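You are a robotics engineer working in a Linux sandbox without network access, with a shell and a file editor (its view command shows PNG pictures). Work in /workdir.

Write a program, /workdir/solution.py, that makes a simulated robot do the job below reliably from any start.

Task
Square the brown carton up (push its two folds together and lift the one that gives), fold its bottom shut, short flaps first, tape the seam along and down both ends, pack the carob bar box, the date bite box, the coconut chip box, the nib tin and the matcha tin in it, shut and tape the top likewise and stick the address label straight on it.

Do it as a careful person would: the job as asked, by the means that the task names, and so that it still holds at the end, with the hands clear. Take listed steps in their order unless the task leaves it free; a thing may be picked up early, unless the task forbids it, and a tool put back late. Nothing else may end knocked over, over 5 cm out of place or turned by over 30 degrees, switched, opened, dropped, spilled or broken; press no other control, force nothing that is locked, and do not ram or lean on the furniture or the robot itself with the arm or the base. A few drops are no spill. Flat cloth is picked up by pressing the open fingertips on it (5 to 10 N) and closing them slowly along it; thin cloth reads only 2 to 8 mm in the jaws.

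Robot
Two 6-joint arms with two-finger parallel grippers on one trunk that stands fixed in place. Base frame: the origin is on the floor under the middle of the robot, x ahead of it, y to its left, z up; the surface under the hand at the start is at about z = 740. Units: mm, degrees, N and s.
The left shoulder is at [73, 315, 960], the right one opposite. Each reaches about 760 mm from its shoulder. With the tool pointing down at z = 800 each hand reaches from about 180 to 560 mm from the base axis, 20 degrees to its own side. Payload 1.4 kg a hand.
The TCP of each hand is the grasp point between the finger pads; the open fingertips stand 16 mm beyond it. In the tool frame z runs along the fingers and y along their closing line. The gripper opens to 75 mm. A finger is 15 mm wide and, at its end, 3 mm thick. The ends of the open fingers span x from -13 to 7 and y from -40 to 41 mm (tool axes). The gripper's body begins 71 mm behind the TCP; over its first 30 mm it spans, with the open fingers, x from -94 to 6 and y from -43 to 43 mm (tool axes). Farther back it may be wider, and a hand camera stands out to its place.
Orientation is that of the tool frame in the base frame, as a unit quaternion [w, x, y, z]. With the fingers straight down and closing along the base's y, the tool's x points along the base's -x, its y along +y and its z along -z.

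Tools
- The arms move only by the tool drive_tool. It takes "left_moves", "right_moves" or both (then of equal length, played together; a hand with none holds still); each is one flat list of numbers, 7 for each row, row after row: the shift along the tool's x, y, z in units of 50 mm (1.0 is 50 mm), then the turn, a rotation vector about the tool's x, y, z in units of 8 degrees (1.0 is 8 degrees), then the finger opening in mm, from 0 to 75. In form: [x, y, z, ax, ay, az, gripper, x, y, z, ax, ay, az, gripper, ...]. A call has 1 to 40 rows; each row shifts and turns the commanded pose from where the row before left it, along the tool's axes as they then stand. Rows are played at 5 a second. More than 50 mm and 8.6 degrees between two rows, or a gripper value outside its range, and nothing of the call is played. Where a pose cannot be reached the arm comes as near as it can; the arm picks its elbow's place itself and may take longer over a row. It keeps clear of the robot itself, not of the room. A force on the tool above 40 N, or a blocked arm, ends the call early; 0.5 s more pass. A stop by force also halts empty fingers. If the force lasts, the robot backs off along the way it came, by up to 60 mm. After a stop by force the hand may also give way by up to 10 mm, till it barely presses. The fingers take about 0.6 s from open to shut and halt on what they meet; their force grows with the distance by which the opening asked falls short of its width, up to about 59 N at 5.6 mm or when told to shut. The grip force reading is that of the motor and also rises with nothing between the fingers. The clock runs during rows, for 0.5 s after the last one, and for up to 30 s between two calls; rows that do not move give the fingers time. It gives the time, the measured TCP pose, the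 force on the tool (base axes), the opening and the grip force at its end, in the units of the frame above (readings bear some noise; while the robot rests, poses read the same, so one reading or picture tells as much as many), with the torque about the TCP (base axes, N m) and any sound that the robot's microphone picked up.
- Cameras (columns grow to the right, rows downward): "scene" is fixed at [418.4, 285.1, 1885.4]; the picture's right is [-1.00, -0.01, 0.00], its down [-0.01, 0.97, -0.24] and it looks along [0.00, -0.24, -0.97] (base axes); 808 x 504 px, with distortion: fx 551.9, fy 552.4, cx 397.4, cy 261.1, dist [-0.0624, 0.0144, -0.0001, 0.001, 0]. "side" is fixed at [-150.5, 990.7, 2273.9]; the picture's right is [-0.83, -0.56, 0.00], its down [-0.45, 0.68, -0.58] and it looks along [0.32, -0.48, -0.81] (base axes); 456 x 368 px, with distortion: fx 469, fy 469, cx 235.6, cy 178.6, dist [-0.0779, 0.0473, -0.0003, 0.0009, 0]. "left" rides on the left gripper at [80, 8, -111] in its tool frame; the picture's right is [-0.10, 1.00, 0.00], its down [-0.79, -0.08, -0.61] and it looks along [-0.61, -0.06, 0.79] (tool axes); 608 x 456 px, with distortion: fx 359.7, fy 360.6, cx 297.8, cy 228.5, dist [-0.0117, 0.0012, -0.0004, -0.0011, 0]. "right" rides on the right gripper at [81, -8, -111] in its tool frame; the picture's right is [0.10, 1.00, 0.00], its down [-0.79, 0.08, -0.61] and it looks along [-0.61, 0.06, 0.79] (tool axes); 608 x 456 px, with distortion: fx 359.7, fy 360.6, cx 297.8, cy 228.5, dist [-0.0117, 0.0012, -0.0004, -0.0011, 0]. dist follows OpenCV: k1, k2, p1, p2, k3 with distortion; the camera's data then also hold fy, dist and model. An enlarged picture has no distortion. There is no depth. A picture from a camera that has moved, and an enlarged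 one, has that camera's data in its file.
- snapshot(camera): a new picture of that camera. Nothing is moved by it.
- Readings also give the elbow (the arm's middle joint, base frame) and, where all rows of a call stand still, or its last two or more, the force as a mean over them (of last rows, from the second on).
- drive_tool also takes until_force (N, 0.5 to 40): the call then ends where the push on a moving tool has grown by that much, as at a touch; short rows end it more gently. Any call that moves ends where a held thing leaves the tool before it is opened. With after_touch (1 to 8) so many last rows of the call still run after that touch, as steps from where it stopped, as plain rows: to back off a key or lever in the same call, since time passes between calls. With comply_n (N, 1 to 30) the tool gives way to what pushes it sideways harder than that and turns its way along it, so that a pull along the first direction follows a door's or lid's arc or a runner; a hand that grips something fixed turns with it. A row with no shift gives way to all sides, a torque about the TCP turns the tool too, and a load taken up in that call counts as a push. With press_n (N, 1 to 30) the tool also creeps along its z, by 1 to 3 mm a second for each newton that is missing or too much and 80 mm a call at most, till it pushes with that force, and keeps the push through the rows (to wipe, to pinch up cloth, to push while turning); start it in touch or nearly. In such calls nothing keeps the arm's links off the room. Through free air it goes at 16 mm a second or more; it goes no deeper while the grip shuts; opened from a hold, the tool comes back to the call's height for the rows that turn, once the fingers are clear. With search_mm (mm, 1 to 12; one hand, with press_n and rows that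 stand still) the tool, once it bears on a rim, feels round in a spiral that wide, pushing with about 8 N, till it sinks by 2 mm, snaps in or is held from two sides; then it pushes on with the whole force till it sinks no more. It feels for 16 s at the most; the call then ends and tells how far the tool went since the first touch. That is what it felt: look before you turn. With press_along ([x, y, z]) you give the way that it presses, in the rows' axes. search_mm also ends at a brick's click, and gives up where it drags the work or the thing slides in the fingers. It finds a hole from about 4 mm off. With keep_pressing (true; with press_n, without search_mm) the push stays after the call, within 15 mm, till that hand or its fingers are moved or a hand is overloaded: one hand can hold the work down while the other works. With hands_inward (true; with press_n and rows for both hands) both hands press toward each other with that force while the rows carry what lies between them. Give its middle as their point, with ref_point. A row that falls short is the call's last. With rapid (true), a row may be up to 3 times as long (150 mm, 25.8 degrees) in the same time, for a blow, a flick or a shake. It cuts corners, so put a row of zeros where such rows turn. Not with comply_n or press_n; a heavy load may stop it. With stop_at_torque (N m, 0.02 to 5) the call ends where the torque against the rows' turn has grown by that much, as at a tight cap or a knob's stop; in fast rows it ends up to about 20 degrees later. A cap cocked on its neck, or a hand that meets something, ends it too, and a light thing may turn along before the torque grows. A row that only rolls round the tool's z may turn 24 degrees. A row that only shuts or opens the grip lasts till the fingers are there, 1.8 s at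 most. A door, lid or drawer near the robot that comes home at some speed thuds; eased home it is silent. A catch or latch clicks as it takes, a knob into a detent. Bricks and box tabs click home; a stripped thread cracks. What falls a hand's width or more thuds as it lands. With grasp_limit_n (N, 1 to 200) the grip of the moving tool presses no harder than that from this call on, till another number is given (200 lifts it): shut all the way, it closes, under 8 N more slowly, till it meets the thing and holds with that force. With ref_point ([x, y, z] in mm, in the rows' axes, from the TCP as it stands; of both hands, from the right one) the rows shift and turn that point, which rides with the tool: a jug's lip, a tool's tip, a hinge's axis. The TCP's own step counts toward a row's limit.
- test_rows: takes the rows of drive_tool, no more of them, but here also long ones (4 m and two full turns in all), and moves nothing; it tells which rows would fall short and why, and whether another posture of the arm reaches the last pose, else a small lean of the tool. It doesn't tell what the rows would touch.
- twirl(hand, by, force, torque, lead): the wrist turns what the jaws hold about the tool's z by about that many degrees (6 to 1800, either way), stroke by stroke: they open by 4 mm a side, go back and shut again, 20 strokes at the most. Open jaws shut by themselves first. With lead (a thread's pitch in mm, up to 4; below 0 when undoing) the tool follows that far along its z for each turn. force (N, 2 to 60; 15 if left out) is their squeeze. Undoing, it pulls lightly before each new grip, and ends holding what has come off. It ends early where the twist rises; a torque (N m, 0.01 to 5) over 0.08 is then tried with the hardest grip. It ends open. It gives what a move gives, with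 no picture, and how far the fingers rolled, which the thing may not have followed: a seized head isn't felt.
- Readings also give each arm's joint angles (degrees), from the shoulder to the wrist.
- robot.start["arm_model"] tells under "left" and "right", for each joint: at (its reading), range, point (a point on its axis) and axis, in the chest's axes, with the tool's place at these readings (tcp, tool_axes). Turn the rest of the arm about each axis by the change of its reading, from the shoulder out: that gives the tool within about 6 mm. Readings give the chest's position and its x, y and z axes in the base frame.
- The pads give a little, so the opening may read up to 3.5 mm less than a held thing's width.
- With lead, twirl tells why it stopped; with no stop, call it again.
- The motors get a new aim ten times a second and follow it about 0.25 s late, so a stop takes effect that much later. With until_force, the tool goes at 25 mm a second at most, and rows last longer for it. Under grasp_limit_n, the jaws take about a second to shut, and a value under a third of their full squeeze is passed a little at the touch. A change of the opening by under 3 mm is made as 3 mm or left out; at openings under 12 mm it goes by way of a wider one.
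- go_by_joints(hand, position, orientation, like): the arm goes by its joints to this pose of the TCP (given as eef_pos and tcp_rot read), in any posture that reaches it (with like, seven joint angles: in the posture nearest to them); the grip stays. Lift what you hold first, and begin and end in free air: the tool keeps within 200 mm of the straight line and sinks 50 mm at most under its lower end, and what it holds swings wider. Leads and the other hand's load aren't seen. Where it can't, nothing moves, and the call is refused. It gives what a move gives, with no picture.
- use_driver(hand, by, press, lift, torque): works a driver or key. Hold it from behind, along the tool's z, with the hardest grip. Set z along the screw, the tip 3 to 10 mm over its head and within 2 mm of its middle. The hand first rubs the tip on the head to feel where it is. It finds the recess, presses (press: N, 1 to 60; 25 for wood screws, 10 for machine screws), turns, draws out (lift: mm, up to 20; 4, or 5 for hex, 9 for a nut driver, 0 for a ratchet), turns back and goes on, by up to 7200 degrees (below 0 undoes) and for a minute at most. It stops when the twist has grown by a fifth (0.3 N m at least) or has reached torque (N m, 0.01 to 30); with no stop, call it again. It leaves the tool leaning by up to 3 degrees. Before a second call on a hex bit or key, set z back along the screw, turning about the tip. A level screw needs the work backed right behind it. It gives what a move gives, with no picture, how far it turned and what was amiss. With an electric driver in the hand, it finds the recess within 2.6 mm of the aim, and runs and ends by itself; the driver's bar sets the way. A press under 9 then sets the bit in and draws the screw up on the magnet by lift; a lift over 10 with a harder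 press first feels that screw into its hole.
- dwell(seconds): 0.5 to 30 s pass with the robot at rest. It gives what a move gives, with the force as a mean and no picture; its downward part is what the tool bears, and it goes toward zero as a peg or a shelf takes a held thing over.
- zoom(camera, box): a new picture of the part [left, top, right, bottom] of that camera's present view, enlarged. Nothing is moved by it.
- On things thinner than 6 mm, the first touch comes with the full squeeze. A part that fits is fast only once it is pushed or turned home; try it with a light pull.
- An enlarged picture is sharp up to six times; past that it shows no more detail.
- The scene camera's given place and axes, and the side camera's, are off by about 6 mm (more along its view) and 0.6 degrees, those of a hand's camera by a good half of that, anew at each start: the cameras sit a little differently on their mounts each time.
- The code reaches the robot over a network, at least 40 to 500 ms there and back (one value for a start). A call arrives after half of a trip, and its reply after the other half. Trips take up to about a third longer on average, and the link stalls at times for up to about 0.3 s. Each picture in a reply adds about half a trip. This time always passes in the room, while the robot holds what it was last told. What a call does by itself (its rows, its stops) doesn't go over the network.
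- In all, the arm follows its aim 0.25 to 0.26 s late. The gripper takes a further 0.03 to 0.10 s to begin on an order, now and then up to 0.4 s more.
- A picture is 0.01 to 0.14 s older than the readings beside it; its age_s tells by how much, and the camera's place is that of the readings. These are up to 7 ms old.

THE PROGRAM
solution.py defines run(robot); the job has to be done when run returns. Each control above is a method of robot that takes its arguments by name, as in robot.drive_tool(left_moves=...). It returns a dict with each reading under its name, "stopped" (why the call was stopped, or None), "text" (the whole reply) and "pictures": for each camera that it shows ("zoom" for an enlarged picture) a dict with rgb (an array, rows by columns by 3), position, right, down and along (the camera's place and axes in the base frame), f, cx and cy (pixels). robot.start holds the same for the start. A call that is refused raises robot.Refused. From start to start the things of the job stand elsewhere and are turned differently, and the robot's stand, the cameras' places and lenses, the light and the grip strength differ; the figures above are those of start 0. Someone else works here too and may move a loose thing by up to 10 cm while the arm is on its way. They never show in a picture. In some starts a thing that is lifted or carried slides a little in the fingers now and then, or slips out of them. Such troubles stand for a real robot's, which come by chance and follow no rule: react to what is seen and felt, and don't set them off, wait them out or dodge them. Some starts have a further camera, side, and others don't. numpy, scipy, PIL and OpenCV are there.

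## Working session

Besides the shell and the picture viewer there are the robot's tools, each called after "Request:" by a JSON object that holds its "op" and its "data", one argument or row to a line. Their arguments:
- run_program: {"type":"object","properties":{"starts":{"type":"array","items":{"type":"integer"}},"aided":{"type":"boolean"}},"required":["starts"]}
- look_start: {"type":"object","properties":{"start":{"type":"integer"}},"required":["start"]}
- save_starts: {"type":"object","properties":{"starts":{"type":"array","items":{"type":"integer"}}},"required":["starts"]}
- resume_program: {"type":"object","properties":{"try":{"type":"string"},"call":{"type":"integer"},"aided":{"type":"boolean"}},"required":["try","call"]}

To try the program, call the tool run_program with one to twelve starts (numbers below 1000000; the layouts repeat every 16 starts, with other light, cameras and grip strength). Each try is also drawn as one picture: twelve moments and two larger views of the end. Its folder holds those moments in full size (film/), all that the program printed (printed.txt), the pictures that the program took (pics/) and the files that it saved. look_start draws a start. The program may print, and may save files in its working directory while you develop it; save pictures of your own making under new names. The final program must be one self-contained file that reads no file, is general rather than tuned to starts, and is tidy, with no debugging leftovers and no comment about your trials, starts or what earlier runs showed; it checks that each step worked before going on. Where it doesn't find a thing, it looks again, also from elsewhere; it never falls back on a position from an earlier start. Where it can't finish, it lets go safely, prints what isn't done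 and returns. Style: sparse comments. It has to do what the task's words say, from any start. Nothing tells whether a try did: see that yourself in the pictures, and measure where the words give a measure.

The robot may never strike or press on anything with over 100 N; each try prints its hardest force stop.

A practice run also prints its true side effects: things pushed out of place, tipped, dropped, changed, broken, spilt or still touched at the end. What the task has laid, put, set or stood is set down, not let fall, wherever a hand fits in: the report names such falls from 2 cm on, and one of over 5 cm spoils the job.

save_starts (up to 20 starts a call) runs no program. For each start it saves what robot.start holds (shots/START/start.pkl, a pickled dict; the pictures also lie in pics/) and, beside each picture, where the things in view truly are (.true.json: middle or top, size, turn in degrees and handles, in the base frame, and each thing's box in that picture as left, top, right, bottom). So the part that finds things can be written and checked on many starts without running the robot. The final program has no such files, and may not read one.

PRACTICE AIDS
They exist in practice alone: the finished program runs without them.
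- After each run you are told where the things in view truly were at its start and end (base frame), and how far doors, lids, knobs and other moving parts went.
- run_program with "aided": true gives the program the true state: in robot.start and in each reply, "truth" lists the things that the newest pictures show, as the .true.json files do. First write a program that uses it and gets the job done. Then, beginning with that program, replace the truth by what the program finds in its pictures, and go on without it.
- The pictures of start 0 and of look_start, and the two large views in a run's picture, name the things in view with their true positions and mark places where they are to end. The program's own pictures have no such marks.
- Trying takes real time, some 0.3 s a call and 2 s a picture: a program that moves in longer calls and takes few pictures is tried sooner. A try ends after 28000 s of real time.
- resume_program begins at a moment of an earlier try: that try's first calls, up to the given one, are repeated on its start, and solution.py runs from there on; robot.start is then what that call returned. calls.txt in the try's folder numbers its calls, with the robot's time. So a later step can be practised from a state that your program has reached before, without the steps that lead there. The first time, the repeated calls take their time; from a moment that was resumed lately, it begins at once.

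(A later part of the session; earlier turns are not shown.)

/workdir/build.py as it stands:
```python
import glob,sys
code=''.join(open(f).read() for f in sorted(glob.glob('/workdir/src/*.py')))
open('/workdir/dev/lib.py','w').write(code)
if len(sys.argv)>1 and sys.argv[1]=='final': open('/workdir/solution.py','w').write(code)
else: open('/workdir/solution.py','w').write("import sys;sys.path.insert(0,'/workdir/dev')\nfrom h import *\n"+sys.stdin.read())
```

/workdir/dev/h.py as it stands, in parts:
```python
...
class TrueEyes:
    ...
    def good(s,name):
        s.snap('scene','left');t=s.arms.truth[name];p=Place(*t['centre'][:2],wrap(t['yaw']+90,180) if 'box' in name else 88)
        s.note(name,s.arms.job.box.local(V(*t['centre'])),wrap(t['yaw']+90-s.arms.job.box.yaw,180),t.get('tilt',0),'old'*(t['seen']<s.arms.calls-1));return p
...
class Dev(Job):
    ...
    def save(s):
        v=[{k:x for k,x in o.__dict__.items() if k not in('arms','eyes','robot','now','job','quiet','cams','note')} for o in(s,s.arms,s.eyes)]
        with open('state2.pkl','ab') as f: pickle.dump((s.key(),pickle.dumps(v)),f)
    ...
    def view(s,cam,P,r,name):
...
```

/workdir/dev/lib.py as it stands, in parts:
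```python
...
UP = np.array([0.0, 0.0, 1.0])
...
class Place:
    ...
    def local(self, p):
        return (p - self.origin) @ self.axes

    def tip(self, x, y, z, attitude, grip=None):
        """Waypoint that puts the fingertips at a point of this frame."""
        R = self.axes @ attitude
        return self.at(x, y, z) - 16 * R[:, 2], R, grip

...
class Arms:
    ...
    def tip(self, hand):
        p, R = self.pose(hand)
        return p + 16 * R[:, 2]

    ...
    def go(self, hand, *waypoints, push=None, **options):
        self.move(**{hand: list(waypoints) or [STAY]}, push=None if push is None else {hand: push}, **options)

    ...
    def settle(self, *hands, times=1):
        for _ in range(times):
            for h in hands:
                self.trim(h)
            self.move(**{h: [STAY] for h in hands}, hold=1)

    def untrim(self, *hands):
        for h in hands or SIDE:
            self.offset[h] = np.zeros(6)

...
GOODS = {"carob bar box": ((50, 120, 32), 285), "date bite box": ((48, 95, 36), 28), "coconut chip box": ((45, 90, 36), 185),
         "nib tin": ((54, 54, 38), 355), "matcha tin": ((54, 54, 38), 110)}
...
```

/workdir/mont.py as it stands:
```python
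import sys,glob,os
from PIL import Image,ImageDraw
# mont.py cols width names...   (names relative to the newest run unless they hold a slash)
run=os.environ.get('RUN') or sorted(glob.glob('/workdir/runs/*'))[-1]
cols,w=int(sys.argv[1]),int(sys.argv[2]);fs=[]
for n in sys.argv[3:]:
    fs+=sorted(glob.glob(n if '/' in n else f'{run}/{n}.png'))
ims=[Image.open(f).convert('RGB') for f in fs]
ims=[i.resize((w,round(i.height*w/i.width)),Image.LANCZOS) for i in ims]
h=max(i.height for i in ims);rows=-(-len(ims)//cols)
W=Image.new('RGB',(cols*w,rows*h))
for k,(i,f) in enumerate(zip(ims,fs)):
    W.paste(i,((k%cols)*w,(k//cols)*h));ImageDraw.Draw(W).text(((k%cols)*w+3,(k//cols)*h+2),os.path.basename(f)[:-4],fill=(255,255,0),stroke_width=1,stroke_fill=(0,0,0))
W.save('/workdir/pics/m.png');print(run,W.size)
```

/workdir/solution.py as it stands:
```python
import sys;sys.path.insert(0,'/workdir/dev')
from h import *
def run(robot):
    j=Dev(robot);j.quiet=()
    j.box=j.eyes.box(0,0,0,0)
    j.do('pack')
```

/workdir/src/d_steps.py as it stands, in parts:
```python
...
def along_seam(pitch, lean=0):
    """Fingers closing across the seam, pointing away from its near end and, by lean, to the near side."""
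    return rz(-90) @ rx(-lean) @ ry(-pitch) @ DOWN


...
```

Request:
{"op": "resume_program", "data": {
  "try": "077_start9",
  "call": 225,
  "aided": true
}}

```text
start 9: the program ran to its end; ended at 589 s after 143 calls; force stops 0; side effects: nib tin was let fall 4 cm into its place; picture: runs/092_start9/film.png
truly, at the start (base frame, mm): brown carton middle [396.0, -24.0, 742.0], turned -99.0 degrees; carob bar box middle [319.0, 270.0, 764.0], turned -92.0 degrees; brown carton inside top [352.0, -18.0, 818.0], turned -99.0 degrees; date bite box middle [399.0, 267.0, 766.0], turned -92.0 degrees; coconut chip box middle [474.0, 265.0, 766.0], turned -92.0 degrees; nib tin middle [547.0, 308.0, 767.0], turned -92.0 degrees; matcha tin middle [544.0, 218.0, 767.0], turned -92.0 degrees; address label middle [749.0, -386.0, 815.0], turned -64.0 degrees; brown carton front bottom flap middle [308.0, -11.0, 742.0], turned to 0.0 degrees (shut 90.0, open 0.0); brown carton left bottom flap middle [317.0, 23.0, 748.0], turned to 0.0 degrees (shut 90.0, open 0.0); brown carton back bottom flap middle [285.0, -159.0, 751.0], turned to 0.0 degrees (shut 90.0, open 0.0); brown carton left wall middle [401.0, 10.0, 748.0], turned to 2.0 degrees (shut 90.0, open 0.0); brown carton back wall middle [373.0, -172.0, 751.0], turned to 178.0 degrees (shut 90.0, open 0.0); brown carton front top flap middle [484.0, -38.0, 742.0], turned to 0.0 degrees (shut 90.0, open 0.0); brown carton left top flap middle [485.0, -3.0, 748.0], turned to 0.0 degrees (shut 90.0, open 0.0); brown carton back top flap middle [461.0, -186.0, 751.0], turned to 0.0 degrees (shut 90.0, open 0.0)
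truly, at the end (base frame, mm): brown carton middle [322.0, -36.0, 792.0], turned 109.0 degrees; carob bar box middle [337.0, 242.0, 764.0], turned -91.0 degrees; brown carton inside top [394.0, -11.0, 748.0], turned 109.0 degrees; date bite box middle [365.0, -46.0, 764.0], turned -70.0 degrees; coconut chip box middle [366.0, -44.0, 800.0], turned -70.0 degrees; nib tin middle [439.0, -49.0, 766.0], turned -172.0 degrees; matcha tin middle [437.0, 14.0, 763.0], turned -131.0 degrees; address label middle [749.0, -386.0, 815.0], turned -64.0 degrees; brown carton right top flap middle [357.0, 95.0, 877.0], turned to -0.1 degrees (shut 90.0, open 0.0); brown carton left top flap middle [431.0, -117.0, 877.0], turned to -1.4 degrees (shut 90.0, open 0.0); red tape gun middle [453.0, -453.0, 777.0], turned 41.0 degrees; snack board middle [429.0, 266.0, 744.0], turned -92.0 degrees; tape gun board middle [451.0, -444.0, 744.0], turned -77.0 degrees; brown carton front top flap middle [323.0, -36.0, 881.0], turned to 1.2 degrees (shut 90.0, open 0.0); brown carton right wall middle [358.0, 95.0, 792.0], turned to 89.6 degrees (shut 90.0, open 0.0); brown carton left wall middle [431.0, -116.0, 792.0], turned to 89.6 degrees (shut 90.0, open 0.0)
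truly, parts that move: brown carton front bottom flap turns from 90 (shut) to 0 (open) degrees: 0 at the start, 0 to 90.2 on the way, 90.2 at the end; brown carton left bottom flap turns from 90 (shut) to 0 (open) degrees: 0 at the start, 0 to 89.9 on the way, 89.9 at the end; brown carton back bottom flap turns from 90 (shut) to 0 (open) degrees: 0 at the start, 0 to 90.2 on the way, 90.2 at the end; brown carton left wall turns from 90 (shut) to 0 (open) degrees: 2 at the start, 2 to 89.6 on the way, 89.6 at the end; brown carton back wall turns from 90 (shut) to 0 (open) degrees: 178 at the start, 90.4 to 178 on the way, 90.4 at the end; brown carton front top flap turns from 90 (shut) to 0 (open) degrees: 0 at the start, 0 to 1.2 on the way, 1.2 at the end; brown carton left top flap turns from 90 (shut) to 0 (open) degrees: 0 at the start, -3 to 1.3 on the way, -1.4 at the end; brown carton back top flap turns from 90 (shut) to 0 (open) degrees: 0 at the start, -1.2 to 0.9 on the way, -1.2 at the end
resumed at 225 err 1.2
#227 box 424,-15,793 68 top -1,0,100 bt-0 ft1 rt1 rw90
#238 box 391,-10,791 19 top 1,0,100 ft1 lt1 rt1 lw90 rw90
#240 carob bar box 23,288,24 -21 0 
#246 width 40 50
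#254 stow 32,-29,21 0
#256 carob bar box 30,257,24 -21 0 
#262 box 391,-10,791 19 top 1,0,100 ft1 lt1 rt1 lw90 rw90
#264 carob bar box 30,257,24 -21 0 
#266 date bite box 97,259,26 -21 0 
#272 width 48 48
#280 stow -34,-28,40 48
#282 date bite box -32,-24,27 3 7 
#288 box 391,-10,791 19 top 1,0,100 ft1 lt1 rt1 lw90 rw90
#290 date bite box -33,-24,25 3 3 
#292 coconut chip box 167,233,26 -21 0 
#298 width 44 45
#306 stow -31,-29,60 44
#308 coconut chip box -26,-25,65 3 11 
#314 box 391,-10,791 19 top 1,0,100 ft1 lt1 rt1 lw90 rw90
#316 coconut chip box -27,-23,61 4 3 
#318 nib tin 251,250,27 -21 0 
#324 width 52 54
#332 stow 35,-58,62 52
#334 nib tin 37,-52,69 -90 15 
#340 box 394,-11,791 19 top 1,0,100 ft1 lt-1 rt1 lw90 rw90
#342 nib tin 30,-51,26 79 0 
#344 matcha tin 218,167,27 -21 0 
#350 width 52 54
  !! reach 351 left 1 541,218,970 10,52,30,82,92,7
  !! reach 352 left 1 401,-32,971 44,51,31,85,84,-26
#358 stow 32,3,54 52
#360 matcha tin 35,5,61 90 17 
  !! reach 361 left -11 398,-21,961 45,62,15,99,88,-26
#366 box 394,-11,791 19 top 1,0,100 ft1 lt-1 rt-0 lw90 rw90
#368 matcha tin 49,9,23 -60 0 
== pack done #368 t589
```

```bash
cd /workdir; sed -n 240,250p runs/092*/calls.txt | tr '\n' ';'; python build.py <<'E'
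def run(robot):
    j=Dev(robot);j.quiet=();a=j.arms
    for name in list(GOODS)[:2]:
        A=along_seam(14);good=j.eyes.good(name)
        a.go("left", good.tip(0, 0, 125, A, 70), by_joints=True, hold=0)
        a.go("left", good.tip(0, 0, 70, A), speed=15)
        a.settle("left")
        print(I(good.local(a.tip('left'))));j.view('left',None,0,name[0]+'1')
        a.go("left", good.tip(0, 0, 21, A), speed=9)
        a.settle("left")
        print(I(good.local(a.tip('left'))),I(a.now['left_wrist_force']),I(a.now['left_joint angles']));j.view('left',None,0,name[0]+'2');j.view('side',a.tip('left')+20*UP,70,name[0]+'3')
        a.untrim();a.go("left", good.tip(0, 0, 125, A), speed=15)
E
```

```text
240 382.1 s snapshot;241 385.9 s drive_tool;242 387.6 s drive_tool;243 388.6 s drive_tool;244 390.8 s drive_tool;245 391.8 s drive_tool;246 398.4 s drive_tool;247 399.9 s drive_tool;248 402.1 s drive_tool;249 406.3 s drive_tool;250 407.3 s drive_tool;
```

Request:
{"op": "resume_program", "data": {
  "try": "092_start9",
  "call": 240,
  "aided": true
}}

```text
start 9: the program ran to its end; ended at 406 s after 23 calls; force stops 0; side effects: none; picture: runs/093_start9/film.png
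truly, at the start (base frame, mm): brown carton middle [396.0, -24.0, 742.0], turned -99.0 degrees; carob bar box middle [319.0, 270.0, 764.0], turned -92.0 degrees; brown carton inside top [352.0, -18.0, 818.0], turned -99.0 degrees; date bite box middle [399.0, 267.0, 766.0], turned -92.0 degrees; coconut chip box middle [474.0, 265.0, 766.0], turned -92.0 degrees; nib tin middle [547.0, 308.0, 767.0], turned -92.0 degrees; matcha tin middle [544.0, 218.0, 767.0], turned -92.0 degrees; address label middle [749.0, -386.0, 815.0], turned -64.0 degrees; brown carton front bottom flap middle [308.0, -11.0, 742.0], turned to 0.0 degrees (shut 90.0, open 0.0); brown carton left bottom flap middle [317.0, 23.0, 748.0], turned to 0.0 degrees (shut 90.0, open 0.0); brown carton back bottom flap middle [285.0, -159.0, 751.0], turned to 0.0 degrees (shut 90.0, open 0.0); brown carton left wall middle [401.0, 10.0, 748.0], turned to 2.0 degrees (shut 90.0, open 0.0); brown carton back wall middle [373.0, -172.0, 751.0], turned to 178.0 degrees (shut 90.0, open 0.0); brown carton front top flap middle [484.0, -38.0, 742.0], turned to 0.0 degrees (shut 90.0, open 0.0); brown carton left top flap middle [485.0, -3.0, 748.0], turned to 0.0 degrees (shut 90.0, open 0.0); brown carton back top flap middle [461.0, -186.0, 751.0], turned to 0.0 degrees (shut 90.0, open 0.0)
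truly, at the end (base frame, mm): brown carton middle [319.0, -35.0, 792.0], turned 109.0 degrees; carob bar box middle [334.0, 243.0, 764.0], turned -92.0 degrees; brown carton inside top [392.0, -10.0, 748.0], turned 109.0 degrees; date bite box middle [399.0, 267.0, 766.0], turned -92.0 degrees; coconut chip box middle [474.0, 265.0, 766.0], turned -92.0 degrees; nib tin middle [547.0, 308.0, 767.0], turned -92.0 degrees; matcha tin middle [545.0, 218.0, 767.0], turned -92.0 degrees; address label middle [749.0, -386.0, 815.0], turned -64.0 degrees; snack board middle [429.0, 266.0, 744.0], turned -92.0 degrees; brown carton right top flap middle [356.0, 96.0, 877.0], turned to 1.3 degrees (shut 90.0, open 0.0); brown carton right wall middle [356.0, 96.0, 792.0], turned to 89.6 degrees (shut 90.0, open 0.0); brown carton right bottom flap middle [368.0, 60.0, 746.0], turned to 89.9 degrees (shut 90.0, open 0.0); brown carton back top flap middle [465.0, 16.0, 881.0], turned to -0.7 degrees (shut 90.0, open 0.0); brown carton back wall middle [464.0, 16.0, 792.0], turned to 90.4 degrees (shut 90.0, open 0.0); brown carton left top flap middle [428.0, -114.0, 877.0], turned to 1.3 degrees (shut 90.0, open 0.0); brown carton back bottom flap middle [428.0, 4.0, 742.0], turned to 90.2 degrees (shut 90.0, open 0.0)
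truly, parts that move: brown carton front bottom flap turns from 90 (shut) to 0 (open) degrees: 0 at the start, 0 to 90.2 on the way, 90.2 at the end; brown carton left bottom flap turns from 90 (shut) to 0 (open) degrees: 0 at the start, 0 to 0 on the way, 0 at the end; brown carton back bottom flap turns from 90 (shut) to 0 (open) degrees: 0 at the start, 0 to 90.2 on the way, 90.2 at the end; brown carton left wall turns from 90 (shut) to 0 (open) degrees: 2 at the start, 2 to 89.6 on the way, 89.6 at the end; brown carton back wall turns from 90 (shut) to 0 (open) degrees: 178 at the start, 90.4 to 178 on the way, 90.4 at the end; brown carton front top flap turns from 90 (shut) to 0 (open) degrees: 0 at the start, 0 to 1.2 on the way, 1.2 at the end; brown carton left top flap turns from 90 (shut) to 0 (open) degrees: 0 at the start, 0 to 1.3 on the way, 1.3 at the end; brown carton back top flap turns from 90 (shut) to 0 (open) degrees: 0 at the start, -0.7 to 0.9 on the way, -0.7 at the end
resumed at 240 err 1.5
#242 carob bar box 23,288,24 -21 0 
-1,1,68
-4,1,36 -10,1,35 6,14,0,135,31,76,-86
#254 date bite box 97,259,26 -21 0 
-1,0,69
-2,0,37 -3,0,23 5,27,0,115,38,76,-86
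```

```bash
cd /workdir; python mont.py 3 460 c1 c2 c3 d1 d2 d3
```

```text
/workdir/runs/093_start9 (1380, 752)
```

View /workdir/pics/m.png

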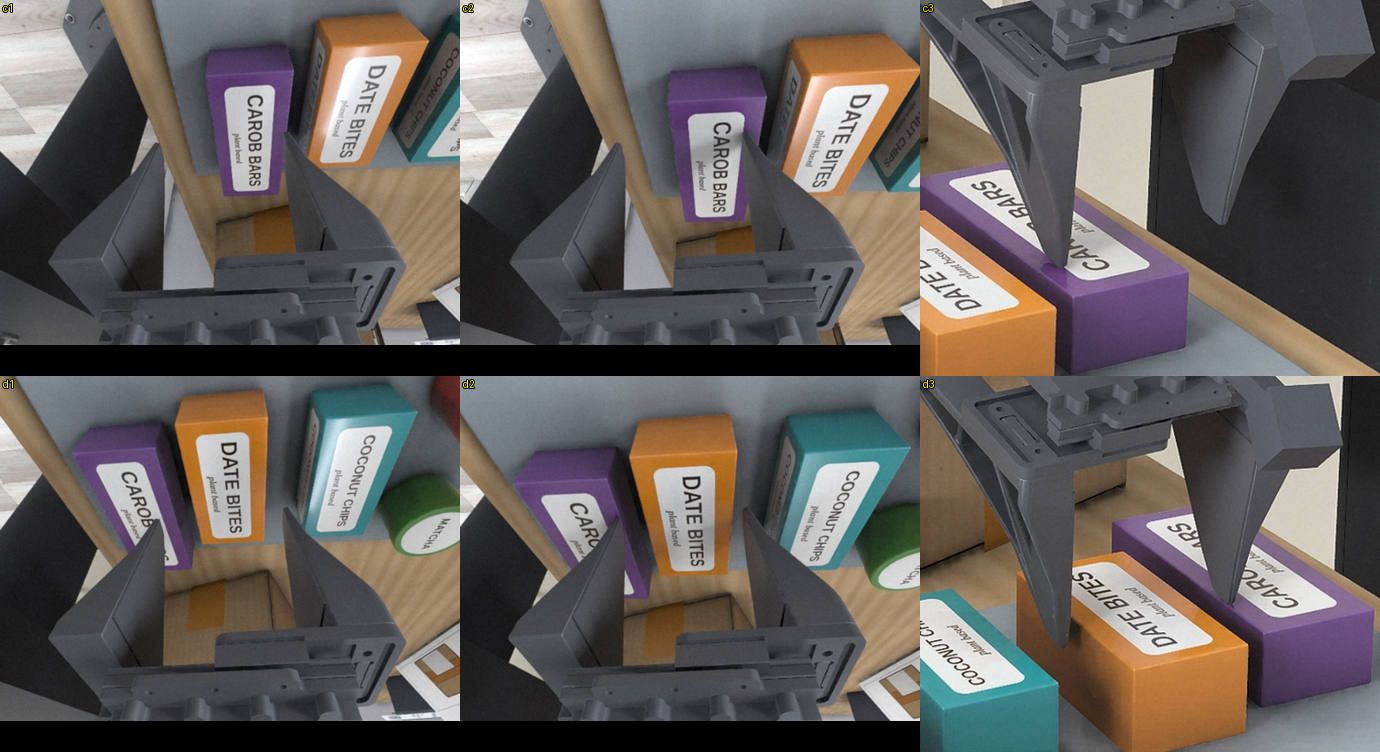

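```bash
cd /workdir; ls shots/0/pics; python - <<'E'
from PIL import Image,ImageDraw
import pickle,numpy as np
for part in(0,1):
    W=Image.new('RGB',(3*600,3*375))
    for k in range(8):
        s=part*8+k;p=pickle.load(open(f'shots/{s}/start.pkl','rb'))['pictures']
        i=Image.fromarray(p['scene']['rgb']);sz=i.size;i=i.resize((600,375),Image.LANCZOS);ImageDraw.Draw(i).text((4,4),f'{s} {sz} {"side" in p}',fill=(255,255,0),stroke_width=1,stroke_fill=(0,0,0));W.paste(i,(k%3*600,k//3*375))
        c=p['scene'];print(s,np.round(c['position']),np.round(c['along'],2),np.round(c['right'],2),round(c['f']),'side' in p)
    W.save(f'pics/all{part}.png')
E
sed -n 95,128p dev/core.py
```

```text
000_left.json
000_left.png
000_left.true.json
000_right.json
000_right.png
000_right.true.json
000_scene.json
000_scene.png
000_scene.true.json
000_side.json
000_side.png
000_side.true.json
0 [ 418.  285. 1885.] [ 0.   -0.24 -0.97] [-1.   -0.01  0.  ] 552 True
1 [ 137.  363. 1811.] [ 0.26 -0.28 -0.93] [-0.74 -0.68  0.  ] 519 True
2 [ 259.  322. 1839.] [ 0.23 -0.18 -0.96] [-0.61 -0.79  0.  ] 513 True
3 [ 278.  254. 1841.] [ 0.2  -0.1  -0.98] [-0.43 -0.9   0.  ] 502 True
4 [ 488.  118. 1890.] [-0.05 -0.11 -0.99] [-0.92  0.39  0.  ] 640 True
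5 [ 565. -267. 1741.] [-0.18  0.3  -0.94] [0.86 0.5  0.  ] 406 True
6 [ 108.   24. 1756.] [ 0.32  0.03 -0.95] [ 0.1 -1.   0. ] 580 True
7 [ 292.  214. 1840.] [ 0.17 -0.17 -0.97] [-0.7  -0.72  0.  ] 463 True
8 [ 524.  -91. 1816.] [-0.05  0.11 -0.99] [0.92 0.39 0.  ] 410 True
9 [ 193.  286. 1841.] [ 0.23 -0.25 -0.94] [-0.74 -0.67  0.  ] 489 True
10 [ -45.   23. 2082.] [ 0.31 -0.03 -0.95] [-0.1 -1.   0. ] 649 True
11 [ 122.  -94. 1878.] [ 0.2  -0.03 -0.98] [-0.14 -0.99  0.  ] 607 True
12 [ 507.  223. 1858.] [-0.13 -0.19 -0.97] [-0.84  0.54  0.  ] 617 True
13 [ 670.  166. 1855.] [-0.19 -0.17 -0.97] [-0.67  0.74  0.  ] 645 True
14 [ 249.   93. 1885.] [ 0.08 -0.19 -0.98] [-0.93 -0.36  0.  ] 429 True
15 [ 689. -168. 1793.] [-0.19  0.17 -0.97] [0.67 0.75 0.  ] 420 True
    x, y = d @ c["right"] / z, d @ c["down"] / z
    if c.get("dist") is not None:
        k1, k2, p1, p2, k3 = c["dist"]
        r = np.minimum(x * x + y * y, 2.5)
        g = 1 + k1 * r + k2 * r * r + k3 * r ** 3
        x, y = x * g + 2 * p1 * x * y + p2 * (r + 2 * x * x), y * g + p1 * (r + 2 * y * y) + 2 * p2 * x * y
    return np.stack([c["cx"] + c["f"] * x, c["cy"] + c.get("fy", c["f"]) * y], -1)


def rays(c, uv):
    uv = np.asarray(uv, float)
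    n = np.stack([(uv[..., 0] - c["cx"]) / c["f"], (uv[..., 1] - c["cy"]) / c.get("fy", c["f"])], -1)
    if c.get("dist") is not None:
        n = cv2.undistortPoints(n.reshape(-1, 1, 2), np.eye(3), np.asarray(c["dist"], float)).reshape(n.shape)
    return n[..., :1] * c["right"] + n[..., 1:] * c["down"] + c["along"]


def on_plane(c, uv, z):
    d = rays(c, uv)
    return c["position"] + d * ((z - c["position"][2]) / d[..., 2:])


def jacobian(hand, q):
    """TCP velocity (m) and spin for one radian of each joint."""
    p, R = links(hand, q)[4:]
    J = np.zeros((6, 6))
    for i in range(6):
        p1, R1 = links(hand, q + 0.01 * np.eye(6)[i])[4:]
        D = R1 @ R.T
        J[:, i] = np.r_[(p1 - p) / 1000, D[2, 1], D[0, 2], D[1, 0]] / rad(0.01)
    return J


def chain(a, b, n, r0, r1=None):
```

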